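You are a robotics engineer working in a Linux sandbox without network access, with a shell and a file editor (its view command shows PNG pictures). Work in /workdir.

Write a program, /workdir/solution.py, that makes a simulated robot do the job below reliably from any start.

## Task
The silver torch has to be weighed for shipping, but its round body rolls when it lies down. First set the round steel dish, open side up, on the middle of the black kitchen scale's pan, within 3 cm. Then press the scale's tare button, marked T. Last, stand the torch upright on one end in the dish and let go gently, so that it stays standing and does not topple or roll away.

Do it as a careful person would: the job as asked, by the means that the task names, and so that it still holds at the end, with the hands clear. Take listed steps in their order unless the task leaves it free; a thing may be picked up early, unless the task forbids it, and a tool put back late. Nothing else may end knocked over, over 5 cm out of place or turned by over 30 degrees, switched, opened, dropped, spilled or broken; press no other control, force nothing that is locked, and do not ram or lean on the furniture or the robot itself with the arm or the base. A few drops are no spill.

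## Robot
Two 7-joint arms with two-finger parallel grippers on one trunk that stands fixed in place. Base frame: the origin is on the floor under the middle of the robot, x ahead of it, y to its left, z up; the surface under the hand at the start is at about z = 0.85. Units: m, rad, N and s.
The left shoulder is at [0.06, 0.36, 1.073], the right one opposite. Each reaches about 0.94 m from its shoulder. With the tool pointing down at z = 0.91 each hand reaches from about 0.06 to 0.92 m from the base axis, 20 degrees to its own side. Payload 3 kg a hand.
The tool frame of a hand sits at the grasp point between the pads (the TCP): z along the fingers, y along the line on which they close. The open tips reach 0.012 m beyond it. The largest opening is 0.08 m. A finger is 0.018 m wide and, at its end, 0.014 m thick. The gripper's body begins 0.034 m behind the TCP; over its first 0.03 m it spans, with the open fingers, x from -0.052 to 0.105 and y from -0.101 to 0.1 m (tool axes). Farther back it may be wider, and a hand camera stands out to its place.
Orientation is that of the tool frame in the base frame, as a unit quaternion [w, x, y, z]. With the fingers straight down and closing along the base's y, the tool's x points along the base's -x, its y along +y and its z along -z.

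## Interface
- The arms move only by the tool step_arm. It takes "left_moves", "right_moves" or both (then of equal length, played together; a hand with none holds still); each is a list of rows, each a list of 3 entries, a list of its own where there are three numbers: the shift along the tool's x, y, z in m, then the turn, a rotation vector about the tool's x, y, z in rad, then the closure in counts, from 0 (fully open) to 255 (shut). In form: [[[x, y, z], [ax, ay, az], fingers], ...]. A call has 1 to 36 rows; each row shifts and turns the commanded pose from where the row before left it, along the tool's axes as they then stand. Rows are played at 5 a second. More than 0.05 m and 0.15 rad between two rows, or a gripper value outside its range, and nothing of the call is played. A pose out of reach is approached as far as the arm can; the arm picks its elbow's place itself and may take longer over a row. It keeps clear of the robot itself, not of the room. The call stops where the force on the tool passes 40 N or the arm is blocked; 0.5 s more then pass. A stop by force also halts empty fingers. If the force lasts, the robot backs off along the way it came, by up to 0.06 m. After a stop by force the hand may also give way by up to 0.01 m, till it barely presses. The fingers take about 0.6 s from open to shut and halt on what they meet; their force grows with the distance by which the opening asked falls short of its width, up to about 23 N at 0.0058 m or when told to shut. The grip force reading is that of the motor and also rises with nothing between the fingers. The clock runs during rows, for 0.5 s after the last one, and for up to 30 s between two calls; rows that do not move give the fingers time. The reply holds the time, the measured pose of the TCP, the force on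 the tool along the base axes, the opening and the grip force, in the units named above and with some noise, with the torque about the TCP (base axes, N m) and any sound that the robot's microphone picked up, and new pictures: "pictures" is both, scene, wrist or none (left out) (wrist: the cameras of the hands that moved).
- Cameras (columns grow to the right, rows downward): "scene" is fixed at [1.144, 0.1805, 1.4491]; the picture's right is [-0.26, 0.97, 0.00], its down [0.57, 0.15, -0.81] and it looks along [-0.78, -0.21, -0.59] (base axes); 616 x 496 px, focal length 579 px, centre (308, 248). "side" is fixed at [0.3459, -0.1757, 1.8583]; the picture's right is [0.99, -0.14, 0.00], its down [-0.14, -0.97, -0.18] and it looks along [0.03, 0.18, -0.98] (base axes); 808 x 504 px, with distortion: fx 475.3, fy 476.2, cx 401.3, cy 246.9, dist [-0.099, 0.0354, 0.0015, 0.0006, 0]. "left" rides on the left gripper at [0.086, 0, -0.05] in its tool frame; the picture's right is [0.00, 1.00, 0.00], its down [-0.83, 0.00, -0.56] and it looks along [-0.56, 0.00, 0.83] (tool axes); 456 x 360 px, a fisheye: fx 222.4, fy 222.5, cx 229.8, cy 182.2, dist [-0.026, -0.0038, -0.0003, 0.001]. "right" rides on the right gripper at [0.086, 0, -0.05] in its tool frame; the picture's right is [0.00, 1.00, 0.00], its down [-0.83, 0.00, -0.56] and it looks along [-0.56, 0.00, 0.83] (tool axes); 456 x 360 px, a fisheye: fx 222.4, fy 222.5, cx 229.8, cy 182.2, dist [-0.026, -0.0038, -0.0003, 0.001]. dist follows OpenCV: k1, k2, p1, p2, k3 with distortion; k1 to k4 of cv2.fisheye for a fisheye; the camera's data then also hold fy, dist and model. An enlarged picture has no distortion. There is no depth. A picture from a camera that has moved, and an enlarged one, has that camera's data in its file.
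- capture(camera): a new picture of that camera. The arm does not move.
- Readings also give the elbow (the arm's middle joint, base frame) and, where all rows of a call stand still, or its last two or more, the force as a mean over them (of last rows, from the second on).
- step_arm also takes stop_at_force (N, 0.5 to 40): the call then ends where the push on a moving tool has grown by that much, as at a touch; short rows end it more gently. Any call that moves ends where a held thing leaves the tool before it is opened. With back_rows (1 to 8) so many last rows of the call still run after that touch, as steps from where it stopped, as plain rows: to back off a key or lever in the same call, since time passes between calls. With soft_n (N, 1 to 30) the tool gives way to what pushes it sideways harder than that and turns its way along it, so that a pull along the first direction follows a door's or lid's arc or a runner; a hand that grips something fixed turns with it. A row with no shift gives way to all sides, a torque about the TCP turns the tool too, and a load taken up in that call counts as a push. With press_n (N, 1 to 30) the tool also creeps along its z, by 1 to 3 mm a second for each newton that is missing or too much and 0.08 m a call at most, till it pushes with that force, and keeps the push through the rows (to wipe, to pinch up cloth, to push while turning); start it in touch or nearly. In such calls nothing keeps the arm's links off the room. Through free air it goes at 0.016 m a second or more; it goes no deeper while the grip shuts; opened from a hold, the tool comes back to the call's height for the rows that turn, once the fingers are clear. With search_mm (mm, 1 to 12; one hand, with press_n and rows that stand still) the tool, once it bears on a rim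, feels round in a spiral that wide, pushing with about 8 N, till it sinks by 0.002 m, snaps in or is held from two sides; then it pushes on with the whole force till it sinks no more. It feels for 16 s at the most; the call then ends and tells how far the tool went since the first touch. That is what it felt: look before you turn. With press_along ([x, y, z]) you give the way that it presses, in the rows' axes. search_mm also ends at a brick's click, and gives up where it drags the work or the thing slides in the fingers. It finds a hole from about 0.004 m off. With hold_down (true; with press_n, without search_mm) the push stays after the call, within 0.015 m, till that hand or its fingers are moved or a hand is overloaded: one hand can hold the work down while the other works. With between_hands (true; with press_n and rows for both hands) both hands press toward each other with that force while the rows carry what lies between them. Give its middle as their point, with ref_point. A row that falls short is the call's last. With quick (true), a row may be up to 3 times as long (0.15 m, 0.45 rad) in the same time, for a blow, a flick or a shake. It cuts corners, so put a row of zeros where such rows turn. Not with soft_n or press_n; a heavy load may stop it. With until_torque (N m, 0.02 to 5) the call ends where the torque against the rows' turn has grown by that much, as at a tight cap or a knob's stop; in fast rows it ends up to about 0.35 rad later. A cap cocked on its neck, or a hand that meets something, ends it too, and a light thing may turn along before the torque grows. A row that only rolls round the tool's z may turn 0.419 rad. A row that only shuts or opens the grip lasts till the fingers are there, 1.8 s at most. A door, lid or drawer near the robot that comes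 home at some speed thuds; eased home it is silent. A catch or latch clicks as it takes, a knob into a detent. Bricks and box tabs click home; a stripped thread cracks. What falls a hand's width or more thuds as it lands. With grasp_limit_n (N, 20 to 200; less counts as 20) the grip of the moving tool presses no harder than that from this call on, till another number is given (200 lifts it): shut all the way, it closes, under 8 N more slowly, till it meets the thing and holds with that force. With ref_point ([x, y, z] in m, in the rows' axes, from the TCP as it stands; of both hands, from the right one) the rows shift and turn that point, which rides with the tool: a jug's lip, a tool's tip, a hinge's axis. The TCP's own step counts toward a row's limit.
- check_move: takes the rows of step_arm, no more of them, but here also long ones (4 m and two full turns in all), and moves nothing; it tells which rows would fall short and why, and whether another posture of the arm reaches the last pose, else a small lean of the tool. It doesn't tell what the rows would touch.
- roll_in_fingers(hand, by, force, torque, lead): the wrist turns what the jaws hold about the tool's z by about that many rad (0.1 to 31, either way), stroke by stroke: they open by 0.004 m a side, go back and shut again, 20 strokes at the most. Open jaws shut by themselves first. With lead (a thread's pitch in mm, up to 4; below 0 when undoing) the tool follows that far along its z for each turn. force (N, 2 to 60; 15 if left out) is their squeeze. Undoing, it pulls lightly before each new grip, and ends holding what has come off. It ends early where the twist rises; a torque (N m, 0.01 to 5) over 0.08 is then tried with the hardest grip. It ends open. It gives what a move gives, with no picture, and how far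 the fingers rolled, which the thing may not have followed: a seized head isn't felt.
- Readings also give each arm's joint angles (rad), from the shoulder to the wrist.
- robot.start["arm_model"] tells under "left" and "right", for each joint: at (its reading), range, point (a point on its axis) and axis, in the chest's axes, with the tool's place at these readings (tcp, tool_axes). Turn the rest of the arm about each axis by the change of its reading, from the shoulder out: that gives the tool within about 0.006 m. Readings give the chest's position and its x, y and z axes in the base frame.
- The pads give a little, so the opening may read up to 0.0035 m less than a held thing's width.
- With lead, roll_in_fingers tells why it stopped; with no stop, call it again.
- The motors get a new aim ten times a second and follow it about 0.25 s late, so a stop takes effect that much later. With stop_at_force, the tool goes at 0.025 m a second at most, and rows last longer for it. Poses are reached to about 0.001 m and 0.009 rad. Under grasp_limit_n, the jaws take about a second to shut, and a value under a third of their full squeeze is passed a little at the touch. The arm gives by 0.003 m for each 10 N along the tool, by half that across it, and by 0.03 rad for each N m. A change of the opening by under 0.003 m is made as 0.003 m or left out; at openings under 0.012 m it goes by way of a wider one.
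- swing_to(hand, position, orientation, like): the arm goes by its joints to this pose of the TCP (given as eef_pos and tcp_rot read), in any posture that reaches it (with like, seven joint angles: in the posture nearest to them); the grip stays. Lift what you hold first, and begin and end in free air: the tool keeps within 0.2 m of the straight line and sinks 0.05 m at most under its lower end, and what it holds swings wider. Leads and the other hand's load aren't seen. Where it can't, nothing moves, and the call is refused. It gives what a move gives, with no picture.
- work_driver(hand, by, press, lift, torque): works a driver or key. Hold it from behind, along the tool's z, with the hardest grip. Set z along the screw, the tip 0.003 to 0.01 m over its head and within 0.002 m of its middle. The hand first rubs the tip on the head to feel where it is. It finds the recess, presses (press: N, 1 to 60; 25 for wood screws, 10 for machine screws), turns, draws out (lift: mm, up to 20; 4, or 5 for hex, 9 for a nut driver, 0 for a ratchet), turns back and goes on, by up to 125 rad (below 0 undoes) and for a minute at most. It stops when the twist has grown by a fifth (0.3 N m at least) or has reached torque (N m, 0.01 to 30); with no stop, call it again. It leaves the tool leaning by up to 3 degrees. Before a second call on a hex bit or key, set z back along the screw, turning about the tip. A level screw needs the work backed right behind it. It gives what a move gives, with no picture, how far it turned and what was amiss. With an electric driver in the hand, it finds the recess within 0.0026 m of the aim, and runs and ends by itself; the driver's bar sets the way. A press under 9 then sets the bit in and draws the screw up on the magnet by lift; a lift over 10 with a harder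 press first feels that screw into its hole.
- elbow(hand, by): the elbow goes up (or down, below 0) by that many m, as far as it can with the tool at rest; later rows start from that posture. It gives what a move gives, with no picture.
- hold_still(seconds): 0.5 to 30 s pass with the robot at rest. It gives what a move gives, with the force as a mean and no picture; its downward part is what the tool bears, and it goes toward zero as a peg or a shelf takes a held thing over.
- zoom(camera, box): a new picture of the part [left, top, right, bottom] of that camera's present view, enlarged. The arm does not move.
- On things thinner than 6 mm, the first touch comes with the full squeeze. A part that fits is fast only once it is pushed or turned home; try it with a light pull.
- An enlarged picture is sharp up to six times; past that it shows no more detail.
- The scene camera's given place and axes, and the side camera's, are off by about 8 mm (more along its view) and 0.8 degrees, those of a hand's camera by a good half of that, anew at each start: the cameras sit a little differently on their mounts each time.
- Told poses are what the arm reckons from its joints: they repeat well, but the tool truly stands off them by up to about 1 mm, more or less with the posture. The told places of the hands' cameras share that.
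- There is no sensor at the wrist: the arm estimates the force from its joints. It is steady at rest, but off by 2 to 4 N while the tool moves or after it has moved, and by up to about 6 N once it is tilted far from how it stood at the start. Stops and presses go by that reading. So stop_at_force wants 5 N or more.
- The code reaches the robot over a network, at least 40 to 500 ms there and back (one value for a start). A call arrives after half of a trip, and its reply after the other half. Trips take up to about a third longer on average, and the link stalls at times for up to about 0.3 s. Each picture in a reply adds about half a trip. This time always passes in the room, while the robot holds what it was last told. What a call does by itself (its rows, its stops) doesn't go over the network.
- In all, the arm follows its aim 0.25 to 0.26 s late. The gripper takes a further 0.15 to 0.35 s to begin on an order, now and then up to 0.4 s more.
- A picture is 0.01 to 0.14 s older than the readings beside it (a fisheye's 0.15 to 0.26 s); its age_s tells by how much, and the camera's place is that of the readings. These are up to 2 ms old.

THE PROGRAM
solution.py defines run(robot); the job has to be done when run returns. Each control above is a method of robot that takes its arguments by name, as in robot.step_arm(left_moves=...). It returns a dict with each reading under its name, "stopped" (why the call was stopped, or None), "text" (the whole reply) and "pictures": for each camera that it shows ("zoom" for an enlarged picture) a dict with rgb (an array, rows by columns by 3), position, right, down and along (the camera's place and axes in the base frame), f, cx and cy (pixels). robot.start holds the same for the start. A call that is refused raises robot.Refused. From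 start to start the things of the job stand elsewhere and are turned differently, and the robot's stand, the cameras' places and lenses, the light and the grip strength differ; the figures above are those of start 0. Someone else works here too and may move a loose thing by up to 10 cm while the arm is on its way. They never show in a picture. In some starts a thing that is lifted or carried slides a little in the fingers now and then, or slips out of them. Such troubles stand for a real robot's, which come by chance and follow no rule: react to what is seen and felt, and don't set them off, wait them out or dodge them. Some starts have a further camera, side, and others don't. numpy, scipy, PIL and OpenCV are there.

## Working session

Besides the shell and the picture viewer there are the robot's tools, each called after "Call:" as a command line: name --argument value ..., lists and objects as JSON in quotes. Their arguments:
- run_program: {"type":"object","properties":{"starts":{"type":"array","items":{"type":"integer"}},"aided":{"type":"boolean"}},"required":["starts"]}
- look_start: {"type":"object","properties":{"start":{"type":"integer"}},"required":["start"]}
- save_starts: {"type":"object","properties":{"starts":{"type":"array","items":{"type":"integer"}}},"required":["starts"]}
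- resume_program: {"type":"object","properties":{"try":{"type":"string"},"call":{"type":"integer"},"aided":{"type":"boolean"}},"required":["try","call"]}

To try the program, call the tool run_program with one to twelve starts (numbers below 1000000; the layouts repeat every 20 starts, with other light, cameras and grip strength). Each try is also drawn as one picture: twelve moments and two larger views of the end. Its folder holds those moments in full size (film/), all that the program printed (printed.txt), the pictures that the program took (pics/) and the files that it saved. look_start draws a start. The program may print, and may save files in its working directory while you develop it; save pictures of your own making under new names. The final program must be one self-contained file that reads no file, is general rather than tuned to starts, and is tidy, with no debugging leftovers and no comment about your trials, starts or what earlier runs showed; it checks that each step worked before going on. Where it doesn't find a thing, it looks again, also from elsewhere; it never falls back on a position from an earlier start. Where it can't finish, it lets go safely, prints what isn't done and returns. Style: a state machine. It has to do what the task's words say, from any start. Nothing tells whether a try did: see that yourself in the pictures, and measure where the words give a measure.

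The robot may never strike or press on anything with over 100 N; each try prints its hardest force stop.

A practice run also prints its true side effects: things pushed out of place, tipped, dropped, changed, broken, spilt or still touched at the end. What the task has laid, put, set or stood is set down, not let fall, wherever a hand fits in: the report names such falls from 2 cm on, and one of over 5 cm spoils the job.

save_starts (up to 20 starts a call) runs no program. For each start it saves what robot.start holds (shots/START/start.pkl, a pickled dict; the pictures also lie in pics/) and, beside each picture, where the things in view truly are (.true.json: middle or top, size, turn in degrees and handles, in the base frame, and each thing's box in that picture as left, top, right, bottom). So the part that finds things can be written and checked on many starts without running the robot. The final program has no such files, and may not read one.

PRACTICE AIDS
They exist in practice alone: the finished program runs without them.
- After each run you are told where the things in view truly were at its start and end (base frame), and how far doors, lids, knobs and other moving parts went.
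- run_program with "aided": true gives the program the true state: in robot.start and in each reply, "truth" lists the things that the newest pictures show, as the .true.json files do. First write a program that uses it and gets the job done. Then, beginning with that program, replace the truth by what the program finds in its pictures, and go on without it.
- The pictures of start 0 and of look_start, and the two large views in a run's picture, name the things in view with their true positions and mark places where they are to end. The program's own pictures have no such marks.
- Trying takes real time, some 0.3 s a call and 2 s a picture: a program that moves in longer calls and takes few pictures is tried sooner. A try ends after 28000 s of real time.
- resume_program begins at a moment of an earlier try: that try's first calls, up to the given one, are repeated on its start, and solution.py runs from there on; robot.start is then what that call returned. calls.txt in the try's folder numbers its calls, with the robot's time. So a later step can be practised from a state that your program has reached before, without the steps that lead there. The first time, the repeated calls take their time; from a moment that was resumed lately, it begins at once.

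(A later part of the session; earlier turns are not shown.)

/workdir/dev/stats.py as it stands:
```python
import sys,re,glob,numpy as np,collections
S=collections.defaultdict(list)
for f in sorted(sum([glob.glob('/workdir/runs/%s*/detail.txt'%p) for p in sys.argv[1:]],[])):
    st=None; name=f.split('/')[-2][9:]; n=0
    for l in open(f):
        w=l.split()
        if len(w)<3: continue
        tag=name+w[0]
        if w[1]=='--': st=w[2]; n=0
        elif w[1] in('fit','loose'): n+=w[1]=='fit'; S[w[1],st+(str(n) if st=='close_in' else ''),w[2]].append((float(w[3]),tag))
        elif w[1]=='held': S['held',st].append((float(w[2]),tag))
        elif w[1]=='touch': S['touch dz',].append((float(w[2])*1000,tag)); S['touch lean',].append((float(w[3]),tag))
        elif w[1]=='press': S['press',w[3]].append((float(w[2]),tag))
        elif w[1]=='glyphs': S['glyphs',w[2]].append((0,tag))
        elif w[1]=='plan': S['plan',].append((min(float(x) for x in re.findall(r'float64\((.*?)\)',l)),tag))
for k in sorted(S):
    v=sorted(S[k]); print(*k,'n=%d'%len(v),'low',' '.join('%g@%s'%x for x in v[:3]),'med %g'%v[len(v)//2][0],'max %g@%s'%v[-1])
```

Call:
run_program --starts '[52,53,54,55,56,57,58,59,61,65]' --aided true

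```text
start 52: the program ran to its end; ended at 150 s after 85 calls; force stops 0; side effects: none; picture: runs/011_start52/film.png
truly, at the start (base frame, m): steel parts dish middle [0.455, 0.032, 0.871], turned -179.0 degrees; kitchen scale pan top [0.678, 0.181, 0.868], turned -87.0 degrees; kitchen scale tare button middle [0.577, 0.121, 0.869], slid to -0.0 (shut 0.0, open 0.002); torch middle [0.397, -0.237, 0.872], turned 8.0 degrees; parts dish top [0.455, 0.032, 0.864], turned -179.0 degrees; lid middle [0.59, -0.41, 1.06], turned -70.0 degrees; pen middle [0.64, 0.32, 0.855], turned -10.0 degrees; kitchen scale middle [0.66, 0.18, 0.859], turned -87.0 degrees; water bottle middle [0.59, -0.41, 0.956], turned -70.0 degrees; grey laptop right key middle [0.675, 0.473, 0.873], slid to -0.0 (shut 0.0, open 0.002); grey laptop end key middle [0.692, 0.473, 0.873], slid to -0.0 (shut 0.0, open 0.002); index card middle [0.58, -0.27, 0.851], turned -85.0 degrees; grey laptop pgdn key middle [0.71, 0.473, 0.873], slid to -0.0 (shut 0.0, open 0.002); grey laptop down key middle [0.675, 0.491, 0.873], slid to -0.0 (shut 0.0, open 0.002); grey laptop pgup key middle [0.728, 0.474, 0.873], slid to -0.0 (shut 0.0, open 0.002); grey laptop home key middle [0.746, 0.474, 0.873], slid to -0.0 (shut 0.0, open 0.002)
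truly, at the end (base frame, m): steel parts dish middle [0.679, 0.183, 0.889], turned -157.0 degrees; kitchen scale pan top [0.678, 0.181, 0.868], turned -87.0 degrees; kitchen scale tare button middle [0.577, 0.121, 0.869], slid to -0.0 (shut 0.0, open 0.002); torch middle [0.674, 0.183, 0.964], turned 34.0 degrees; parts dish top [0.679, 0.183, 0.882], turned -157.0 degrees; lid middle [0.59, -0.41, 1.06], turned -70.0 degrees; water bottle middle [0.59, -0.41, 0.956], turned -70.0 degrees; index card middle [0.58, -0.27, 0.851], turned -85.0 degrees; pen middle [0.64, 0.32, 0.855], turned -10.0 degrees; kitchen scale middle [0.66, 0.18, 0.859], turned -87.0 degrees; ink pad middle [0.64, -0.09, 0.858], turned -94.0 degrees; rubber stamp middle [0.58, 0.01, 0.889], turned -82.0 degrees
truly, parts that move: kitchen scale tare button slides from 0 (shut) to 2 (open) mm: -0 at the start, -0 to 1.5 on the way, -0 at the end; grey laptop right key slides from 0 (shut) to 2 (open) mm: -0 at the start, -0 to -0 on the way, -0 at the end; grey laptop end key slides from 0 (shut) to 2 (open) mm: -0 at the start, -0 to -0 on the way, -0 at the end; grey laptop pgdn key slides from 0 (shut) to 2 (open) mm: -0 at the start, -0 to -0 on the way, -0 at the end; grey laptop down key slides from 0 (shut) to 2 (open) mm: -0 at the start, -0 to -0 on the way, -0 at the end; grey laptop pgup key slides from 0 (shut) to 2 (open) mm: -0 at the start, -0 to -0 on the way, -0 at the end; grey laptop home key slides from 0 (shut) to 2 (open) mm: -0 at the start, -0 to -0 on the way, -0 at the end; grey laptop delete key slides from 0 (shut) to 2 (open) mm: -0 at the start, -0 to -0 on the way, -0 at the end
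Done: the dish is on the pan, the scale is tared and the torch stands in the dish.

start 53: the program ran to its end; ended at 384 s after 212 calls; force stops 0; side effects: none; picture: runs/011_start53/film.png
truly, at the start (base frame, m): steel parts dish middle [0.391, 0.077, 0.871], turned -112.0 degrees; kitchen scale pan top [0.678, 0.081, 0.868], turned -87.0 degrees; kitchen scale tare button middle [0.577, 0.02, 0.869], slid to -0.0 (shut 0.0, open 0.002); torch middle [0.469, -0.224, 0.872], turned -71.0 degrees; parts dish top [0.391, 0.077, 0.864], turned -112.0 degrees; ink pad middle [0.64, -0.19, 0.858], turned -94.0 degrees; rubber stamp middle [0.58, -0.09, 0.889], turned -82.0 degrees; pencil middle [0.823, -0.167, 0.927], turned -90.0 degrees; index card middle [0.58, -0.37, 0.851], turned -85.0 degrees; pencil middle [0.837, -0.167, 0.927], turned -90.0 degrees; grey laptop right key middle [0.675, 0.373, 0.873], slid to -0.0 (shut 0.0, open 0.002); pen middle [0.64, 0.22, 0.855], turned -10.0 degrees; grey laptop end key middle [0.693, 0.373, 0.873], slid to -0.0 (shut 0.0, open 0.002); grey laptop down key middle [0.675, 0.391, 0.873], slid to -0.0 (shut 0.0, open 0.002); grey laptop pgdn key middle [0.71, 0.373, 0.873], slid to -0.0 (shut 0.0, open 0.002); grey laptop pgup key middle [0.728, 0.373, 0.873], slid to -0.0 (shut 0.0, open 0.002)
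truly, at the end (base frame, m): steel parts dish middle [0.681, 0.084, 0.889], turned -77.0 degrees; kitchen scale pan top [0.678, 0.081, 0.868], turned -87.0 degrees; kitchen scale tare button middle [0.577, 0.02, 0.869], slid to -0.0 (shut 0.0, open 0.002); torch middle [0.682, 0.083, 0.964], turned 126.0 degrees; parts dish top [0.681, 0.084, 0.882], turned -77.0 degrees; rubber stamp middle [0.58, -0.09, 0.889], turned -82.0 degrees; ink pad middle [0.64, -0.19, 0.858], turned -94.0 degrees; pen middle [0.64, 0.22, 0.855], turned -10.0 degrees; kitchen scale middle [0.66, 0.08, 0.859], turned -87.0 degrees; lid middle [0.59, -0.51, 1.06], turned -70.0 degrees; index card middle [0.58, -0.37, 0.851], turned -85.0 degrees; pencil middle [0.823, -0.167, 0.927], turned -90.0 degrees; grey laptop right key middle [0.675, 0.373, 0.873], slid to -0.0 (shut 0.0, open 0.002); pencil middle [0.837, -0.167, 0.927], turned -90.0 degrees; grey laptop end key middle [0.693, 0.373, 0.873], slid to -0.0 (shut 0.0, open 0.002); grey laptop down key middle [0.675, 0.391, 0.873], slid to -0.0 (shut 0.0, open 0.002)
truly, parts that move: kitchen scale tare button slides from 0 (shut) to 2 (open) mm: -0 at the start, -0 to 1.4 on the way, -0 at the end; grey laptop right key slides from 0 (shut) to 2 (open) mm: -0 at the start, -0 to -0 on the way, -0 at the end; grey laptop end key slides from 0 (shut) to 2 (open) mm: -0 at the start, -0 to -0 on the way, -0 at the end; grey laptop down key slides from 0 (shut) to 2 (open) mm: -0 at the start, -0 to -0 on the way, -0 at the end; grey laptop pgdn key slides from 0 (shut) to 2 (open) mm: -0 at the start, -0 to -0 on the way, -0 at the end; grey laptop pgup key slides from 0 (shut) to 2 (open) mm: -0 at the start, -0 to -0 on the way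, -0 at the end; grey laptop up key slides from 0 (shut) to 2 (open) mm: -0 at the start, -0 to -0 on the way, -0 at the end; grey laptop left key slides from 0 (shut) to 2 (open) mm: -0 at the start, -0 to -0 on the way, -0 at the end
Setback in carry: stopped in row 5 (right hand): the held thing left the tool; the commanded pose is now the measured one
Setback in close_in: the torch was not found
Setback in approach: it found no way there; nothing moved
Setback in approach: it found no way there; nothing moved
Setback in carry: stopped in row 4 (right hand): the held thing left the tool; the commanded pose is now the measured one
Setback in survey: the torch was not found
Done: the dish is on the pan, the scale is tared and the torch stands in the dish.

start 54: the program ran to its end; ended at 176 s after 103 calls; force stops 0; side effects: none; picture: runs/011_start54/film.png
truly, at the start (base frame, m): steel parts dish middle [0.528, 0.193, 0.871], turned -175.0 degrees; kitchen scale pan top [0.778, 0.131, 0.868], turned -87.0 degrees; kitchen scale tare button middle [0.677, 0.07, 0.869], slid to -0.0 (shut 0.0, open 0.002); torch middle [0.474, -0.276, 0.872], turned -133.0 degrees; parts dish top [0.528, 0.193, 0.864], turned -175.0 degrees; rubber stamp middle [0.68, -0.04, 0.889], turned -82.0 degrees; ink pad middle [0.74, -0.14, 0.858], turned -94.0 degrees; index card middle [0.68, -0.32, 0.851], turned -85.0 degrees; lid middle [0.69, -0.46, 1.06], turned -70.0 degrees; pen middle [0.74, 0.27, 0.855], turned -10.0 degrees; demo flyer middle [0.535, 0.52, 0.85], its own corners [[0.451, 0.423, 0.85], [0.598, 0.408, 0.85], [0.62, 0.617, 0.85], [0.473, 0.632, 0.85]], 100% lying open; water bottle middle [0.69, -0.46, 0.956], turned -70.0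 degrees; kitchen scale middle [0.76, 0.13, 0.859], turned -87.0 degrees; grey laptop right key middle [0.775, 0.423, 0.873], slid to -0.0 (shut 0.0, open 0.002); grey laptop down key middle [0.775, 0.441, 0.873], slid to -0.0 (shut 0.0, open 0.002); grey laptop end key middle [0.793, 0.423, 0.873], slid to -0.0 (shut 0.0, open 0.002)
truly, at the end (base frame, m): steel parts dish middle [0.779, 0.135, 0.889], turned -150.0 degrees; kitchen scale pan top [0.778, 0.131, 0.868], turned -87.0 degrees; kitchen scale tare button middle [0.677, 0.07, 0.869], slid to -0.0 (shut 0.0, open 0.002); torch middle [0.772, 0.14, 0.964], turned 12.0 degrees; parts dish top [0.779, 0.135, 0.882], turned -150.0 degrees; lid middle [0.69, -0.46, 1.06], turned -70.0 degrees; water bottle middle [0.69, -0.46, 0.956], turned -70.0 degrees; index card middle [0.68, -0.32, 0.851], turned -85.0 degrees; demo flyer middle [0.535, 0.52, 0.85], its own corners [[0.451, 0.423, 0.85], [0.598, 0.408, 0.85], [0.62, 0.617, 0.85], [0.473, 0.632, 0.85]], 100% lying open
truly, parts that move: kitchen scale tare button slides from 0 (shut) to 2 (open) mm: -0 at the start, -0 to 1.4 on the way, -0 at the end; grey laptop right key slides from 0 (shut) to 2 (open) mm: -0 at the start, -0 to -0 on the way, -0 at the end; grey laptop down key slides from 0 (shut) to 2 (open) mm: -0 at the start, -0 to -0 on the way, -0 at the end; grey laptop end key slides from 0 (shut) to 2 (open) mm: -0 at the start, -0 to -0 on the way, -0 at the end; grey laptop up key slides from 0 (shut) to 2 (open) mm: -0 at the start, -0 to -0 on the way, -0 at the end; grey laptop left key slides from 0 (shut) to 2 (open) mm: -0 at the start, -0 to -0 on the way, -0 at the end; grey laptop pgdn key slides from 0 (shut) to 2 (open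) mm: -0 at the start, -0 to -0 on the way, -0 at the end; grey laptop shift key slides from 0 (shut) to 2 (open) mm: -0 at the start, -0 to -0 on the way, -0 at the end
Setback in close_in: the torch was not found
Done: the dish is on the pan, the scale is tared and the torch stands in the dish.

start 55: the program ran to its end; ended at 224 s after 138 calls; force stops 0; side effects: none; picture: runs/011_start55/film.png
truly, at the start (base frame, m): steel parts dish middle [0.447, 0.114, 0.871], turned -9.0 degrees; kitchen scale pan top [0.678, 0.081, 0.868], turned -87.0 degrees; kitchen scale tare button middle [0.577, 0.02, 0.869], slid to -0.0 (shut 0.0, open 0.002); torch middle [0.418, -0.398, 0.872], turned 81.0 degrees; parts dish top [0.447, 0.114, 0.864], turned -9.0 degrees; pen middle [0.64, 0.22, 0.855], turned -10.0 degrees; grey laptop right key middle [0.675, 0.373, 0.873], slid to -0.0 (shut 0.0, open 0.002); rubber stamp middle [0.58, -0.09, 0.889], turned -82.0 degrees; ink pad middle [0.64, -0.19, 0.858], turned -94.0 degrees; grey laptop down key middle [0.675, 0.391, 0.873], slid to -0.0 (shut 0.0, open 0.002); grey laptop end key middle [0.693, 0.373, 0.873], slid to -0.0 (shut 0.0, open 0.002); grey laptop up key middle [0.674, 0.409, 0.873], slid to -0.0 (shut 0.0, open 0.002); grey laptop pgdn key middle [0.71, 0.373, 0.873], slid to -0.0 (shut 0.0, open 0.002); grey laptop shift key middle [0.692, 0.407, 0.873], slid to -0.0 (shut 0.0, open 0.002); grey laptop left key middle [0.674, 0.426, 0.873], slid to -0.0 (shut 0.0, open 0.002); grey laptop pgup key middle [0.728, 0.373, 0.873], slid to -0.0 (shut 0.0, open 0.002)
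truly, at the end (base frame, m): steel parts dish middle [0.681, 0.081, 0.889], turned -9.0 degrees; kitchen scale pan top [0.678, 0.081, 0.868], turned -87.0 degrees; kitchen scale tare button middle [0.577, 0.02, 0.869], slid to -0.0 (shut 0.0, open 0.002); torch middle [0.679, 0.085, 0.964], turned -28.0 degrees; parts dish top [0.681, 0.081, 0.882], turned -9.0 degrees; rubber stamp middle [0.58, -0.09, 0.889], turned -82.0 degrees; ink pad middle [0.64, -0.19, 0.858], turned -94.0 degrees; pen middle [0.64, 0.22, 0.855], turned -10.0 degrees; kitchen scale middle [0.66, 0.08, 0.859], turned -87.0 degrees; lid middle [0.59, -0.51, 1.06], turned -70.0 degrees; index card middle [0.58, -0.37, 0.851], turned -85.0 degrees; pencil middle [0.823, -0.167, 0.927], turned -90.0 degrees; grey laptop right key middle [0.675, 0.373, 0.873], slid to -0.0 (shut 0.0, open 0.002); grey laptop end key middle [0.693, 0.373, 0.873], slid to -0.0 (shut 0.0, open 0.002); pencil middle [0.837, -0.167, 0.927], turned -90.0 degrees; grey laptop down key middle [0.675, 0.391, 0.873], slid to -0.0 (shut 0.0, open 0.002)
truly, parts that move: kitchen scale tare button slides from 0 (shut) to 2 (open) mm: -0 at the start, -0 to 1.4 on the way, -0 at the end; grey laptop right key slides from 0 (shut) to 2 (open) mm: -0 at the start, -0 to -0 on the way, -0 at the end; grey laptop down key slides from 0 (shut) to 2 (open) mm: -0 at the start, -0 to -0 on the way, -0 at the end; grey laptop end key slides from 0 (shut) to 2 (open) mm: -0 at the start, -0 to -0 on the way, -0 at the end; grey laptop up key slides from 0 (shut) to 2 (open) mm: -0 at the start, -0 to -0 on the way, -0 at the end; grey laptop pgdn key slides from 0 (shut) to 2 (open) mm: -0 at the start, -0 to -0 on the way, -0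 at the end; grey laptop shift key slides from 0 (shut) to 2 (open) mm: -0 at the start, -0 to -0 on the way, -0 at the end; grey laptop left key slides from 0 (shut) to 2 (open) mm: -0 at the start, -0 to -0 on the way, -0 at the end
Setback in survey: the torch was not found
Setback in carry: stopped in row 15 (right hand): the held thing left the tool; the commanded pose is now the measured one
Done: the dish is on the pan, the scale is tared and the torch stands in the dish.

start 56: the program ran to its end; ended at 150 s after 83 calls; force stops 0; side effects: none; picture: runs/011_start56/film.png
truly, at the start (base frame, m): steel parts dish middle [0.365, 0.21, 0.871], turned 128.0 degrees; kitchen scale pan top [0.628, 0.181, 0.868], turned -87.0 degrees; kitchen scale tare button middle [0.527, 0.12, 0.869], slid to -0.0 (shut 0.0, open 0.002); torch middle [0.379, -0.283, 0.872], turned 147.0 degrees; parts dish top [0.365, 0.21, 0.864], turned 128.0 degrees; ink pad middle [0.59, -0.09, 0.858], turned -94.0 degrees; rubber stamp middle [0.53, 0.01, 0.889], turned -82.0 degrees; index card middle [0.53, -0.27, 0.851], turned -85.0 degrees; lid middle [0.54, -0.41, 1.06], turned -70.0 degrees; grey laptop right key middle [0.625, 0.473, 0.873], slid to -0.0 (shut 0.0, open 0.002); water bottle middle [0.54, -0.41, 0.956], turned -70.0 degrees; grey laptop down key middle [0.625, 0.491, 0.873], slid to -0.0 (shut 0.0, open 0.002); grey laptop end key middle [0.643, 0.473, 0.873], slid to -0.0 (shut 0.0, open 0.002); grey laptop up key middle [0.624, 0.509, 0.873], slid to -0.0 (shut 0.0, open 0.002); pen middle [0.59, 0.32, 0.855], turned -10.0 degrees; grey laptop pgdn key middle [0.66, 0.473, 0.873], slid to -0.0 (shut 0.0, open 0.002)
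truly, at the end (base frame, m): steel parts dish middle [0.629, 0.183, 0.889], turned 143.0 degrees; kitchen scale pan top [0.628, 0.181, 0.868], turned -87.0 degrees; kitchen scale tare button middle [0.527, 0.12, 0.869], slid to -0.0 (shut 0.0, open 0.002); torch middle [0.627, 0.184, 0.964], turned 28.0 degrees; parts dish top [0.629, 0.183, 0.882], turned 143.0 degrees; lid middle [0.54, -0.41, 1.06], turned -70.0 degrees; water bottle middle [0.54, -0.41, 0.956], turned -70.0 degrees; index card middle [0.53, -0.27, 0.851], turned -85.0 degrees; pen middle [0.59, 0.32, 0.855], turned -10.0 degrees; kitchen scale middle [0.61, 0.18, 0.859], turned -87.0 degrees; ink pad middle [0.59, -0.09, 0.858], turned -94.0 degrees; rubber stamp middle [0.53, 0.01, 0.889], turned -82.0 degrees; grey laptop right key middle [0.625, 0.473, 0.873], slid to -0.0 (shut 0.0, open 0.002); grey laptop down key middle [0.625, 0.491, 0.873], slid to -0.0 (shut 0.0, open 0.002); grey laptop end key middle [0.643, 0.473, 0.873], slid to -0.0 (shut 0.0, open 0.002)
truly, parts that move: kitchen scale tare button slides from 0 (shut) to 2 (open) mm: -0 at the start, -0 to 1.5 on the way, -0 at the end; grey laptop right key slides from 0 (shut) to 2 (open) mm: -0 at the start, -0 to -0 on the way, -0 at the end; grey laptop down key slides from 0 (shut) to 2 (open) mm: -0 at the start, -0 to -0 on the way, -0 at the end; grey laptop end key slides from 0 (shut) to 2 (open) mm: -0 at the start, -0 to -0 on the way, -0 at the end; grey laptop up key slides from 0 (shut) to 2 (open) mm: -0 at the start, -0 to -0 on the way, -0 at the end; grey laptop pgdn key slides from 0 (shut) to 2 (open) mm: -0 at the start, -0 to -0 on the way, -0 at the end; grey laptop shift key slides from 0 (shut) to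 2 (open) mm: -0 at the start, -0 to -0 on the way, -0 at the end; grey laptop left key slides from 0 (shut) to 2 (open) mm: -0 at the start, -0 to -0 on the way, -0 at the end
Done: the dish is on the pan, the scale is tared and the torch stands in the dish.

start 57: the program ran to its end; ended at 219 s after 134 calls; force stops 0; side effects: none; picture: runs/011_start57/film.png
truly, at the start (base frame, m): steel parts dish middle [0.363, 0.098, 0.871], turned -90.0 degrees; kitchen scale pan top [0.628, 0.081, 0.868], turned -87.0 degrees; kitchen scale tare button middle [0.527, 0.02, 0.869], slid to -0.0 (shut 0.0, open 0.002); torch middle [0.341, -0.342, 0.872], turned -113.0 degrees; parts dish top [0.363, 0.098, 0.864], turned -90.0 degrees; pen middle [0.59, 0.22, 0.855], turned -10.0 degrees; grey laptop right key middle [0.625, 0.373, 0.873], slid to -0.0 (shut 0.0, open 0.002); grey laptop end key middle [0.643, 0.373, 0.873], slid to -0.0 (shut 0.0, open 0.002); grey laptop pgdn key middle [0.66, 0.373, 0.873], slid to -0.0 (shut 0.0, open 0.002); grey laptop pgup key middle [0.678, 0.373, 0.873], slid to -0.0 (shut 0.0, open 0.002); grey laptop down key middle [0.625, 0.391, 0.873], slid to -0.0 (shut 0.0, open 0.002); grey laptop home key middle [0.696, 0.374, 0.873], slid to -0.0 (shut 0.0, open 0.002); kitchen scale middle [0.61, 0.08, 0.859], turned -87.0 degrees; grey laptop delete key middle [0.711, 0.373, 0.873], slid to -0.0 (shut 0.0, open 0.002); grey laptop backslash key middle [0.678, 0.396, 0.873], slid to -0.0 (shut 0.0, open 0.002); grey laptop enter key middle [0.66, 0.402, 0.873], slid to -0.0 (shut 0.0, open 0.002)
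truly, at the end (base frame, m): steel parts dish middle [0.626, 0.077, 0.889], turned -129.0 degrees; kitchen scale pan top [0.628, 0.081, 0.868], turned -87.0 degrees; kitchen scale tare button middle [0.527, 0.02, 0.869], slid to -0.0 (shut 0.0, open 0.002); torch middle [0.62, 0.076, 0.964], turned 14.0 degrees; parts dish top [0.626, 0.077, 0.882], turned -129.0 degrees; rubber stamp middle [0.53, -0.09, 0.889], turned -82.0 degrees; ink pad middle [0.59, -0.19, 0.858], turned -94.0 degrees; pen middle [0.59, 0.22, 0.855], turned -10.0 degrees; kitchen scale middle [0.61, 0.08, 0.859], turned -87.0 degrees; lid middle [0.54, -0.51, 1.06], turned -70.0 degrees; pencil middle [0.773, -0.167, 0.927], turned -90.0 degrees; pencil middle [0.787, -0.167, 0.927], turned -90.0 degrees; grey laptop right key middle [0.625, 0.373, 0.873], slid to -0.0 (shut 0.0, open 0.002); index card middle [0.53, -0.37, 0.851], turned -85.0 degrees; grey laptop end key middle [0.643, 0.373, 0.873], slid to -0.0 (shut 0.0, open 0.002); pen pot middle [0.78, -0.15, 0.899], turned -90.0 degrees
truly, parts that move: kitchen scale tare button slides from 0 (shut) to 2 (open) mm: -0 at the start, -0 to 1.4 on the way, -0 at the end; grey laptop right key slides from 0 (shut) to 2 (open) mm: -0 at the start, -0 to -0 on the way, -0 at the end; grey laptop end key slides from 0 (shut) to 2 (open) mm: -0 at the start, -0 to -0 on the way, -0 at the end; grey laptop pgdn key slides from 0 (shut) to 2 (open) mm: -0 at the start, -0 to -0 on the way, -0 at the end; grey laptop pgup key slides from 0 (shut) to 2 (open) mm: -0 at the start, -0 to -0 on the way, -0 at the end; grey laptop down key slides from 0 (shut) to 2 (open) mm: -0 at the start, -0 to -0 on the way, -0 at the end; grey laptop home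 key slides from 0 (shut) to 2 (open) mm: -0 at the start, -0 to -0 on the way, -0 at the end; grey laptop delete key slides from 0 (shut) to 2 (open) mm: -0 at the start, -0 to -0 on the way, -0 at the end
Setback in take: stopped in row 11 (left hand): the force on the tool changed by as much as was asked; the commanded pose now lies on the row's line, as far along as the tool got
Setback in take: stopped in row 10 (right hand): the force on the tool changed by as much as was asked; the commanded pose now lies on the row's line, as far along as the tool got
Setback in survey: the torch was not found
Done: the dish is on the pan, the scale is tared and the torch stands in the dish.

start 58: the program ran to its end; ended at 151 s after 83 calls; force stops 0; side effects: none; picture: runs/011_start58/film.png
truly, at the start (base frame, m): steel parts dish middle [0.405, 0.204, 0.871], turned -127.0 degrees; kitchen scale pan top [0.678, 0.131, 0.868], turned -87.0 degrees; kitchen scale tare button middle [0.577, 0.07, 0.869], slid to -0.0 (shut 0.0, open 0.002); torch middle [0.44, -0.09, 0.872], turned 78.0 degrees; parts dish top [0.405, 0.204, 0.864], turned -127.0 degrees; rubber stamp middle [0.58, -0.04, 0.889], turned -82.0 degrees; ink pad middle [0.64, -0.14, 0.858], turned -94.0 degrees; pencil middle [0.823, -0.117, 0.927], turned -90.0 degrees; index card middle [0.58, -0.32, 0.851], turned -85.0 degrees; pen middle [0.64, 0.27, 0.855], turned -10.0 degrees; pencil middle [0.837, -0.117, 0.927], turned -90.0 degrees; lid middle [0.59, -0.46, 1.06], turned -70.0 degrees; pen pot middle [0.83, -0.1, 0.899], turned -90.0 degrees; grey laptop right key middle [0.675, 0.423, 0.873], slid to -0.0 (shut 0.0, open 0.002); grey laptop down key middle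 [0.675, 0.441, 0.873], slid to -0.0 (shut 0.0, open 0.002); grey laptop end key middle [0.693, 0.423, 0.873], slid to -0.0 (shut 0.0, open 0.002)
truly, at the end (base frame, m): steel parts dish middle [0.677, 0.128, 0.889], turned -107.0 degrees; kitchen scale pan top [0.678, 0.131, 0.868], turned -87.0 degrees; kitchen scale tare button middle [0.577, 0.07, 0.869], slid to -0.0 (shut 0.0, open 0.002); torch middle [0.672, 0.121, 0.964], turned 19.0 degrees; parts dish top [0.677, 0.128, 0.882], turned -107.0 degrees; lid middle [0.59, -0.46, 1.06], turned -70.0 degrees; water bottle middle [0.59, -0.46, 0.956], turned -70.0 degrees; index card middle [0.58, -0.32, 0.851], turned -85.0 degrees; pen middle [0.64, 0.27, 0.855], turned -10.0 degrees; ink pad middle [0.64, -0.14, 0.858], turned -94.0 degrees; rubber stamp middle [0.58, -0.04, 0.889], turned -82.0 degrees; demo flyer middle [0.435, 0.52, 0.85], its own corners [[0.351, 0.423, 0.85], [0.498, 0.408, 0.85], [0.52, 0.617, 0.85], [0.373, 0.632, 0.85]], 100% lying open; kitchen scale middle [0.66, 0.13, 0.859], turned -87.0 degrees; grey laptop right key middle [0.675, 0.423, 0.873], slid to -0.0 (shut 0.0, open 0.002); grey laptop down key middle [0.675, 0.441, 0.873], slid to -0.0 (shut 0.0, open 0.002)
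truly, parts that move: kitchen scale tare button slides from 0 (shut) to 2 (open) mm: -0 at the start, -0 to 1.5 on the way, -0 at the end; grey laptop right key slides from 0 (shut) to 2 (open) mm: -0 at the start, -0 to -0 on the way, -0 at the end; grey laptop down key slides from 0 (shut) to 2 (open) mm: -0 at the start, -0 to -0 on the way, -0 at the end; grey laptop end key slides from 0 (shut) to 2 (open) mm: -0 at the start, -0 to -0 on the way, -0 at the end; grey laptop up key slides from 0 (shut) to 2 (open) mm: -0 at the start, -0 to -0 on the way, -0 at the end; grey laptop pgdn key slides from 0 (shut) to 2 (open) mm: -0 at the start, -0 to -0 on the way, -0 at the end; grey laptop shift key slides from 0 (shut) to 2 (open) mm: -0 at the start, -0 to -0 on the way, -0 at the end; grey laptop left key slides from 0 (shut) to 2 (open) mm: -0 at the start, -0 to -0 on the way, -0 at the end
Done: the dish is on the pan, the scale is tared and the torch stands in the dish.

start 59: the program ran to its end; ended at 212 s after 113 calls; force stops 0; side effects: none; picture: runs/011_start59/film.png
truly, at the start (base frame, m): steel parts dish middle [0.405, 0.205, 0.871], turned 101.0 degrees; kitchen scale pan top [0.678, 0.131, 0.868], turned -87.0 degrees; kitchen scale tare button middle [0.577, 0.071, 0.869], slid to -0.0 (shut 0.0, open 0.002); torch middle [0.473, -0.37, 0.872], turned -103.0 degrees; parts dish top [0.405, 0.205, 0.864], turned 101.0 degrees; grey laptop right key middle [0.675, 0.423, 0.873], slid to -0.0 (shut 0.0, open 0.002); grey laptop down key middle [0.675, 0.441, 0.873], slid to -0.0 (shut 0.0, open 0.002); grey laptop end key middle [0.692, 0.423, 0.873], slid to -0.0 (shut 0.0, open 0.002); rubber stamp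 middle [0.58, -0.04, 0.889], turned -82.0 degrees; grey laptop up key middle [0.674, 0.459, 0.873], slid to -0.0 (shut 0.0, open 0.002); grey laptop pgdn key middle [0.71, 0.423, 0.873], slid to -0.0 (shut 0.0, open 0.002); grey laptop shift key middle [0.692, 0.457, 0.873], slid to -0.0 (shut 0.0, open 0.002); pen middle [0.64, 0.27, 0.855], turned -10.0 degrees; grey laptop left key middle [0.674, 0.477, 0.873], slid to -0.0 (shut 0.0, open 0.002); grey laptop enter key middle [0.71, 0.452, 0.873], slid to -0.0 (shut 0.0, open 0.002); grey laptop ctrl key middle [0.674, 0.494, 0.873], slid to -0.0 (shut 0.0, open 0.002)
truly, at the end (base frame, m): steel parts dish middle [0.68, 0.132, 0.889], turned 120.0 degrees; kitchen scale pan top [0.678, 0.131, 0.868], turned -87.0 degrees; kitchen scale tare button middle [0.577, 0.071, 0.869], slid to -0.0 (shut 0.0, open 0.002); torch middle [0.683, 0.131, 0.964], turned 104.0 degrees; parts dish top [0.68, 0.132, 0.882], turned 120.0 degrees; lid middle [0.59, -0.46, 1.06], turned -70.0 degrees; water bottle middle [0.59, -0.46, 0.956], turned -70.0 degrees; index card middle [0.58, -0.32, 0.851], turned -85.0 degrees; pen middle [0.64, 0.27, 0.855], turned -10.0 degrees; ink pad middle [0.64, -0.14, 0.858], turned -94.0 degrees; rubber stamp middle [0.58, -0.04, 0.889], turned -82.0 degrees; demo flyer middle [0.435, 0.52, 0.85], its own corners [[0.35, 0.423, 0.85], [0.498, 0.408, 0.85], [0.52, 0.617, 0.85], [0.372, 0.632, 0.85]], 100% lying open; kitchen scale middle [0.66, 0.13, 0.859], turned -87.0 degrees; grey laptop right key middle [0.675, 0.423, 0.873], slid to -0.0 (shut 0.0, open 0.002); grey laptop down key middle [0.675, 0.441, 0.873], slid to -0.0 (shut 0.0, open 0.002)
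truly, parts that move: kitchen scale tare button slides from 0 (shut) to 2 (open) mm: -0 at the start, -0 to 1.5 on the way, -0 at the end; grey laptop right key slides from 0 (shut) to 2 (open) mm: -0 at the start, -0 to -0 on the way, -0 at the end; grey laptop down key slides from 0 (shut) to 2 (open) mm: -0 at the start, -0 to -0 on the way, -0 at the end; grey laptop end key slides from 0 (shut) to 2 (open) mm: -0 at the start, -0 to -0 on the way, -0 at the end; grey laptop up key slides from 0 (shut) to 2 (open) mm: -0 at the start, -0 to -0 on the way, -0 at the end; grey laptop pgdn key slides from 0 (shut) to 2 (open) mm: -0 at the start, -0 to -0 on the way, -0 at the end; grey laptop shift key slides from 0 (shut) to 2 (open) mm: -0 at the start, -0 to -0 on the way, -0 at the end; grey laptop left key slides from 0 (shut) to 2 (open) mm: -0 at the start, -0 to -0 on the way, -0 at the end
Setback in set_down: nothing was felt where a touch was due
Done: the dish is on the pan, the scale is tared and the torch stands in the dish.

start 61: the program ran to its end; ended at 146 s after 84 calls; force stops 0; side effects: none; picture: runs/011_start61/film.png
truly, at the start (base frame, m): steel parts dish middle [0.408, 0.068, 0.871], turned 135.0 degrees; kitchen scale pan top [0.678, 0.181, 0.868], turned -87.0 degrees; kitchen scale tare button middle [0.577, 0.121, 0.869], slid to -0.0 (shut 0.0, open 0.002); torch middle [0.411, -0.248, 0.872], turned -174.0 degrees; parts dish top [0.408, 0.068, 0.864], turned 135.0 degrees; pen middle [0.64, 0.32, 0.855], turned -10.0 degrees; lid middle [0.59, -0.41, 1.06], turned -70.0 degrees; grey laptop right key middle [0.675, 0.473, 0.873], slid to -0.0 (shut 0.0, open 0.002); grey laptop end key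 middle [0.692, 0.473, 0.873], slid to -0.0 (shut 0.0, open 0.002); grey laptop down key middle [0.675, 0.491, 0.873], slid to -0.0 (shut 0.0, open 0.002); grey laptop pgdn key middle [0.71, 0.473, 0.873], slid to -0.0 (shut 0.0, open 0.002); grey laptop up key middle [0.674, 0.509, 0.873], slid to -0.0 (shut 0.0, open 0.002); grey laptop shift key middle [0.692, 0.507, 0.873], slid to -0.0 (shut 0.0, open 0.002); grey laptop pgup key middle [0.728, 0.474, 0.873], slid to -0.0 (shut 0.0, open 0.002); ink pad middle [0.64, -0.09, 0.858], turned -94.0 degrees; grey laptop left key middle [0.674, 0.527, 0.873], slid to -0.0 (shut 0.0, open 0.002)
truly, at the end (base frame, m): steel parts dish middle [0.677, 0.183, 0.889], turned 177.0 degrees; kitchen scale pan top [0.678, 0.181, 0.868], turned -87.0 degrees; kitchen scale tare button middle [0.577, 0.121, 0.869], slid to -0.0 (shut 0.0, open 0.002); torch middle [0.666, 0.188, 0.964], turned -66.0 degrees; parts dish top [0.677, 0.183, 0.882], turned 177.0 degrees; lid middle [0.59, -0.41, 1.06], turned -70.0 degrees; water bottle middle [0.59, -0.41, 0.956], turned -70.0 degrees; index card middle [0.58, -0.27, 0.851], turned -85.0 degrees; pen middle [0.64, 0.32, 0.855], turned -10.0 degrees; kitchen scale middle [0.66, 0.18, 0.859], turned -87.0 degrees; ink pad middle [0.64, -0.09, 0.858], turned -94.0 degrees; rubber stamp middle [0.58, 0.01, 0.889], turned -82.0 degrees
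truly, parts that move: kitchen scale tare button slides from 0 (shut) to 2 (open) mm: -0 at the start, -0 to 1.4 on the way, -0 at the end; grey laptop right key slides from 0 (shut) to 2 (open) mm: -0 at the start, -0 to -0 on the way, -0 at the end; grey laptop end key slides from 0 (shut) to 2 (open) mm: -0 at the start, -0 to -0 on the way, -0 at the end; grey laptop down key slides from 0 (shut) to 2 (open) mm: -0 at the start, -0 to -0 on the way, -0 at the end; grey laptop pgdn key slides from 0 (shut) to 2 (open) mm: -0 at the start, -0 to -0 on the way, -0 at the end; grey laptop up key slides from 0 (shut) to 2 (open) mm: -0 at the start, -0 to -0 on the way, -0 at the end; grey laptop shift key slides from 0 (shut) to 2 (open) mm: -0 at the start, -0 to -0 on the way, -0 at the end; grey laptop pgup key slides from 0 (shut) to 2 (open) mm: -0 at the start, -0 to -0 on the way, -0 at the end
Done: the dish is on the pan, the scale is tared and the torch stands in the dish.

start 65: the program ran to its end; ended at 130 s after 83 calls; force stops 0; side effects: none; picture: runs/011_start65/film.png
truly, at the start (base frame, m): steel parts dish middle [0.418, 0.325, 0.871], turned -55.0 degrees; kitchen scale pan top [0.678, 0.181, 0.868], turned -87.0 degrees; kitchen scale tare button middle [0.577, 0.121, 0.869], slid to -0.0 (shut 0.0, open 0.002); torch middle [0.401, -0.07, 0.872], turned -22.0 degrees; parts dish top [0.418, 0.325, 0.864], turned -55.0 degrees; rubber stamp middle [0.58, 0.01, 0.889], turned -82.0 degrees; ink pad middle [0.64, -0.09, 0.858], turned -94.0 degrees; demo flyer middle [0.435, 0.57, 0.85], its own corners [[0.35, 0.473, 0.85], [0.498, 0.458, 0.85], [0.52, 0.667, 0.85], [0.372, 0.682, 0.85]], 100% lying open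; lid middle [0.59, -0.41, 1.06], turned -70.0 degrees; index card middle [0.58, -0.27, 0.851], turned -85.0 degrees; pen middle [0.64, 0.32, 0.855], turned -10.0 degrees; grey laptop right key middle [0.675, 0.473, 0.873], slid to -0.0 (shut 0.0, open 0.002); pencil middle [0.823, -0.067, 0.927], turned -90.0 degrees; grey laptop down key middle [0.675, 0.491, 0.873], slid to -0.0 (shut 0.0, open 0.002); grey laptop up key middle [0.674, 0.509, 0.873], slid to -0.0 (shut 0.0, open 0.002); grey laptop left key middle [0.674, 0.527, 0.873], slid to -0.0 (shut 0.0, open 0.002)
truly, at the end (base frame, m): steel parts dish middle [0.676, 0.18, 0.889], turned -61.0 degrees; kitchen scale pan top [0.678, 0.181, 0.868], turned -87.0 degrees; kitchen scale tare button middle [0.577, 0.121, 0.869], slid to -0.0 (shut 0.0, open 0.002); torch middle [0.674, 0.179, 0.964], turned 14.0 degrees; parts dish top [0.676, 0.18, 0.882], turned -61.0 degrees; water bottle middle [0.59, -0.41, 0.956], turned -70.0 degrees; index card middle [0.58, -0.27, 0.851], turned -85.0 degrees; pen middle [0.64, 0.32, 0.855], turned -10.0 degrees; kitchen scale middle [0.66, 0.18, 0.859], turned -87.0 degrees; ink pad middle [0.64, -0.09, 0.858], turned -94.0 degrees; rubber stamp middle [0.58, 0.01, 0.889], turned -82.0 degrees
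truly, parts that move: kitchen scale tare button slides from 0 (shut) to 2 (open) mm: -0 at the start, -0 to 0.9 on the way, -0 at the end; grey laptop right key slides from 0 (shut) to 2 (open) mm: -0 at the start, -0 to -0 on the way, -0 at the end; grey laptop down key slides from 0 (shut) to 2 (open) mm: -0 at the start, -0 to -0 on the way, -0 at the end; grey laptop up key slides from 0 (shut) to 2 (open) mm: -0 at the start, -0 to -0 on the way, -0 at the end; grey laptop left key slides from 0 (shut) to 2 (open) mm: -0 at the start, -0 to -0 on the way, -0 at the end; grey laptop shift key slides from 0 (shut) to 2 (open) mm: -0 at the start, -0 to -0 on the way, -0 at the end; grey laptop enter key slides from 0 (shut) to 2 (open) mm: -0 at the start, -0 to -0 on the way, -0 at the end; grey laptop backslash key slides from 0 (shut) to 2 (open) mm: -0 at the start, -0 to -0 on the way, -0 at the end
Done: the dish is on the pan, the scale is tared and the torch stands in the dish.
```

```bash
cd /workdir/dev; python stats.py 011; for s in 53; do echo == $s; sed 's/np.float64//g' ../runs/011_start$s/detail.txt | grep -v -e "fit scale" -e "-- choose" -e glyphs | cut -c1-200 | sed -n '22,200p'; done
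```

```text
fit close_in1 dish n=10 low 0.58@53[14] 0.58@58[13] 0.68@61[13] med 0.72 max 0.77@55[30]
fit close_in1 scale n=10 low 0.68@53[41] 0.68@55[63] 0.7@56[40] med 0.72 max 0.74@54[41]
fit close_in1 torch n=19 low 0.29@53[154] 0.33@53[94] 0.33@55[115] med 0.45 max 0.62@61[60]
fit close_in2 dish n=10 low 0.58@55[33] 0.62@53[17] 0.62@65[15] med 0.69 max 0.81@57[16]
fit close_in2 scale n=10 low 0.58@52[44] 0.6@57[43] 0.6@65[42] med 0.81 max 0.87@61[43]
fit close_in2 torch n=18 low 0.14@54[64] 0.34@53[157] 0.34@55[92] med 0.43 max 0.61@61[63]
fit survey dish n=54 low 0.45@53[170] 0.51@53[148] 0.54@53[139] med 0.78 max 0.92@59[6]
fit survey scale n=60 low 0.35@53[112] 0.36@53[113] 0.4@53[111] med 0.67 max 0.87@65[5]
fit survey torch n=93 low 0.08@55[106] 0.12@53[200] 0.14@53[204] med 0.39 max 0.69@54[74]
glyphs 2 n=25 low 0@52[10] 0@52[57] 0@53[10] med 0 max 0@65[8]
glyphs 4 n=26 low 0@52[37] 0@52[85] 0@53[118] med 0 max 0@65[83]
held align n=23 low 0.07@53[71] 0.28@53[76] 0.56@58[22] med 0.72 max 0.94@57[107]
held carry n=22 low 0.17@53[69] 0.56@58[20] 0.57@61[20] med 0.74 max 0.95@59[66]
held set_down n=22 low 0.2@53[78] 0.26@53[73] 0.59@58[24] med 0.72 max 0.92@53[187]
loose close_in1 torch n=11 low 0.42@55[115] 0.43@55[89] 0.46@54[61] med 0.49 max 0.58@57[60]
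loose close_in2 torch n=14 low 0.38@54[64] 0.39@55[92] 0.46@57[63] med 0.52 max 0.57@53[179]
loose survey dish n=2 low 0.57@53[170] 0.59@53[148] med 0.59 max 0.59@53[148]
loose survey torch n=56 low 0.09@55[106] 0.14@55[80] 0.16@55[54] med 0.32 max 0.68@53[149]
plan n=41 low 15.6@55[59] 15.8@52[37] 15.8@57[36] med 26.4 max 89.2@59[55]
press True n=10 low 0.8806@54[46] 0.8808@61[45] 0.8811@52[46] med 0.8814 max 0.8822@65[44]
touch dz n=22 low -4.1@56[24] -3.3@53[78] -2@53[187] med 1.3 max 9.3@53[73]
touch lean n=22 low 0.001@53[78] 0.002@53[73] 0.002@57[109] med 0.005 max 0.033@54[91]
== 53
[37] plan [(34.9), (15.9)] [ 0.5  0.3  0.1  1.5 -0.   1.4  0.2] [-0.104 -0.056  0.033] []
[39] -- close_in
[44] -- press
[46] press 0.8814 True
[46] -- survey
[55] fit dish 0.68 [0.683 0.08  0.868] 0.0
[56] fit torch 0.61 [ 0.465 -0.224  0.869] 1.61
[57] -- approach
[57] plan [(107.1), (36.5)] [ 0.  -0.4  0.4  2.3  0.   1.3  1.6] [-0.001  0.     0.029] [(0.42, -0.02, 0.98, 9), (0.42, -0.02, 1.07, 9), (0.68, 0.08, 1.01, 9)]
[59] -- close_in
[61] fit torch 0.45 [ 0.467 -0.223  0.869] 1.61
[61] loose torch 0.49 [ 0.469 -0.227  0.862] 1.68
[64] fit torch 0.54 [ 0.468 -0.224  0.869] 1.61
[64] -- take
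[66] -- carry
[69] held 0.17 0.05 [-0.0178  0.0018  0.0049] [ 0.   -0.2  -0.03]
[69] -- align
[71] held 0.07 0.0 [-0.0305  0.0036  0.0024] [-0.   -0.1  -0.03]
[71] -- set_down
[73] held 0.26 0.01 [-0.0082 -0.0005  0.0074] [ 0.   -0.37  0.08]
[73] touch 0.0093 0.002
[74] -- align
[76] held 0.28 0.0 [-0.0955 -0.0011  0.0164] [-0.   -0.09  0.01]
[76] -- set_down
[78] held 0.2 0.03 [-0.0116  0.0066  0.0113] [ 0.   -0.44 -0.04]
[78] touch -0.0033 0.001
[78] -- release
[79] -- survey
[88] fit dish 0.54 [0.683 0.081 0.868] 0.0
[89] fit torch 0.33 [0.658 0.053 0.901] 1.61
[89] loose torch 0.66 [0.642 0.07  0.923] 1.37
[90] -- approach
[90] plan [(36.3), (25.3)] [ 0.7  0.6 -0.1  1.   0.1  1.6  0.2] [-0.001  0.     0.019] [(0.64, -0.08, 0.97, 93), (0.64, -0.08, 1.06, 93), (0.68, 0.08, 1.01, 93)]
[92] -- close_in
[94] fit torch 0.33 [0.643 0.067 0.901] 1.61
[94] loose torch 0.51 [0.641 0.067 0.921] 1.36
[97] fit torch 0.36 [0.648 0.073 0.901] 1.61
[97] loose torch 0.54 [0.642 0.067 0.92 ] 1.38
[97] -- take
[99] -- carry
[100] Setback in carry: stopped in row 5 (right hand): the held thing left the tool; the commanded pose is now the measured one
[100] -- recover
[101] -- survey
[116] fit dish 0.57 [0.681 0.08  0.868] 0.0
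[117] fit torch 0.37 [0.661 0.06  0.901] 1.61
[117] loose torch 0.66 [0.631 0.073 0.929] 1.35
[118] -- approach
[118] plan [(23.6), (21.6)] [ 0.6  0.8  0.1  0.6 -0.1  1.8  0.5] [-0.001  0.     0.015] [(0.53, 0.19, 0.97, -39), (0.53, 0.19, 1.06, -39), (0.68, 0.08, 1.01, -39)]
[120] -- close_in
[122] fit torch 0.4 [0.636 0.064 0.901] 1.61
[122] loose torch 0.48 [0.635 0.067 0.92 ] 1.37
[122] Setback in close_in: the torch was not found
[122] -- recover
[122] -- survey
[130] fit dish 0.55 [0.681 0.08  0.868] 0.0
[131] fit torch 0.38 [0.662 0.059 0.901] 1.61
[131] loose torch 0.62 [0.631 0.072 0.928] 1.35
[132] -- approach
[132] plan [(24.0), (22.7)] [ 0.6  0.8  0.3  0.6 -0.4  1.9  0.5] [-0.001  0.     0.025] [(0.51, 0.16, 0.97, -35), (0.51, 0.16, 1.06, -35), (0.68, 0.08, 1.01, -35)]
[134] Setback in approach: it found no way there; nothing moved
[134] -- recover
[134] -- survey
[139] fit dish 0.54 [0.681 0.08  0.868] 0.0
[140] fit torch 0.38 [0.661 0.059 0.901] 1.61
[140] loose torch 0.66 [0.633 0.072 0.927] 1.35
[141] -- approach
[141] plan [(23.9), (22.1)] [ 0.7  0.8  0.1  0.6 -0.2  1.8  0.5] [-0.001  0.     0.015] [(0.51, 0.23, 0.97, -35), (0.51, 0.23, 1.06, -35), (0.68, 0.08, 1.01, -35)]
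[143] Setback in approach: it found no way there; nothing moved
[143] -- recover
[143] -- survey
[148] fit dish 0.51 [0.682 0.08  0.868] 0.0
[148] loose dish 0.59 [0.677 0.084 0.873] 0.01
[149] fit torch 0.38 [0.643 0.054 0.906] 1.61
[149] loose torch 0.68 [0.633 0.071 0.927] 1.35
[150] -- approach
[150] plan [(25.0), (22.1)] [0.4 0.5 0.2 1.1 0.  1.5 0.4] [-0.001  0.     0.015] [(0.52, 0.18, 0.97, -37), (0.52, 0.18, 1.06, -37), (0.68, 0.08, 1.02, -37)]
[152] -- close_in
[154] fit torch 0.29 [0.632 0.069 0.906] 1.61
[154] loose torch 0.49 [0.634 0.066 0.923] 1.33
[157] fit torch 0.34 [0.63  0.063 0.906] 1.61
[157] loose torch 0.55 [0.635 0.066 0.921] 1.36
[157] -- take
[159] -- carry
[160] Setback in carry: stopped in row 4 (right hand): the held thing left the tool; the commanded pose is now the measured one
[160] -- recover
[161] -- survey
[170] fit dish 0.45 [0.684 0.084 0.868] 0.0
[170] loose dish 0.57 [0.679 0.086 0.872] 0.01
[171] fit torch 0.31 [0.651 0.061 0.905] 1.61
[171] loose torch 0.62 [0.624 0.071 0.928] 1.33
[172] -- approach
[172] plan [(24.5), (21.7)] [0.4 0.5 0.3 1.2 0.  1.5 0.5] [-0.001  0.     0.025] [(0.54, 0.19, 0.97, -38), (0.54, 0.19, 1.06, -38), (0.68, 0.09, 1.02, -38)]
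[174] -- close_in
[176] fit torch 0.37 [0.623 0.067 0.905] 1.61
[176] loose torch 0.5 [0.625 0.067 0.925] 1.31
[179] fit torch 0.36 [0.626 0.065 0.905] 1.61
[179] loose torch 0.57 [0.625 0.067 0.924] 1.33
[179] -- take
[181] -- carry
[183] held 0.69 0.63 [-0.0254 -0.      0.0049] [ 0.   -0.    0.01]
[183] -- align
[185] held 0.82 0.68 [-0.0254  0.0005  0.0056] [0.   0.01 0.01]
[185] -- set_down
[187] held 0.92 0.82 [-0.0256  0.0006  0.0034] [-0.   -0.01 -0.  ]
[187] touch -0.002 0.003
[187] -- release
[188] -- survey
[197] fit dish 0.59 [0.683 0.084 0.868] 0.0
[198] fit torch 0.3 [0.683 0.086 0.964] 0.0
[198] loose torch 0.32 [0.684 0.086 0.963] 0.06
[199] fit torch 0.16 [ 0.618 -0.576  0.869] 1.61
[199] loose torch 0.38 [ 0.662 -0.576  0.883] 0.96
[200] fit torch 0.12 [0.728 0.525 0.932] 0.0
[200] loose torch 0.17 [0.744 0.535 0.904] 1.23
[201] fit torch 0.21 [0.443 0.502 0.869] 1.61
[201] loose torch 0.24 [0.444 0.502 0.868] 1.41
[202] fit torch 0.21 [0.795 0.404 0.869] 1.61
[202] loose torch 0.23 [0.717 0.386 0.892] 1.84
[203] fit torch 0.27 [0.4   0.39  0.869] 1.61
[203] loose torch 0.28 [0.399 0.385 0.89 ] 1.29
[204] fit torch 0.14 [0.68  0.52  0.869] 1.61
[204] loose torch 0.18 [0.688 0.614 0.914] 1.97
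[204] Setback in survey: the torch was not found
[204] -- recover
[204] -- survey
[210] fit dish 0.68 [0.683 0.084 0.868] 0.0
[211] fit torch 0.63 [0.681 0.085 0.964] 0.0
[212] -- finish
[212] Done: the dish is on the pan, the scale is tared and the torch stands in the dish.
```

```bash
cd /workdir/dev; cat /tmp/ds2.py; python /tmp/ds2.py > /dev/null 2>&1; ls /tmp/V | wc -l
```

```text
import sys; sys.path.insert(0,'/workdir/dev')
from off import *
import glob,os
os.makedirs('/tmp/V',exist_ok=True)
def tpose(t):
    if t['centre'][2]>0.93 and 80<t['tilt']<105: return shift(*t['centre'])
    if t['tilt']<3: return shift(*t['centre'][:2],TABLE)@turn(z=np.radians(t['yaw']+180))@Torch.LYING
    return torch_truth(t)
for r in sorted(glob.glob('/workdir/runs/0*')):
    if not os.path.exists(r+'/log.pkl') or os.path.exists('/tmp/V/'+os.path.basename(r)+'.pkl') or r[-11:-8]<'007' and r[-10:-7]<'007': continue
    log=load_log(r); out=[]
    for i,k,v,T in cal_views(r):
        if 'torch' not in T or i==0: continue
        side=log[i][1].get('camera',k); w=[d[side+'_width'] for n,kw,d,b,_ in log[:i+1] if side+'_width' in d][-1]
        if w<0.07: continue
        tp=true_poses(T); tp[Torch]=tpose(T['torch'])
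        cam=dict(v.camera); cam['png']=cv2.imencode('.png',cam.pop('rgb'))[1]
        out.append((i,k,cam,v.eye,v.axes,v.free_range.astype(np.float16),{a.NAME:b for a,b in tp.items()}))
    pickle.dump(out,open('/tmp/V/'+os.path.basename(r)+'.pkl','wb')); print(r,len(out))
28
```

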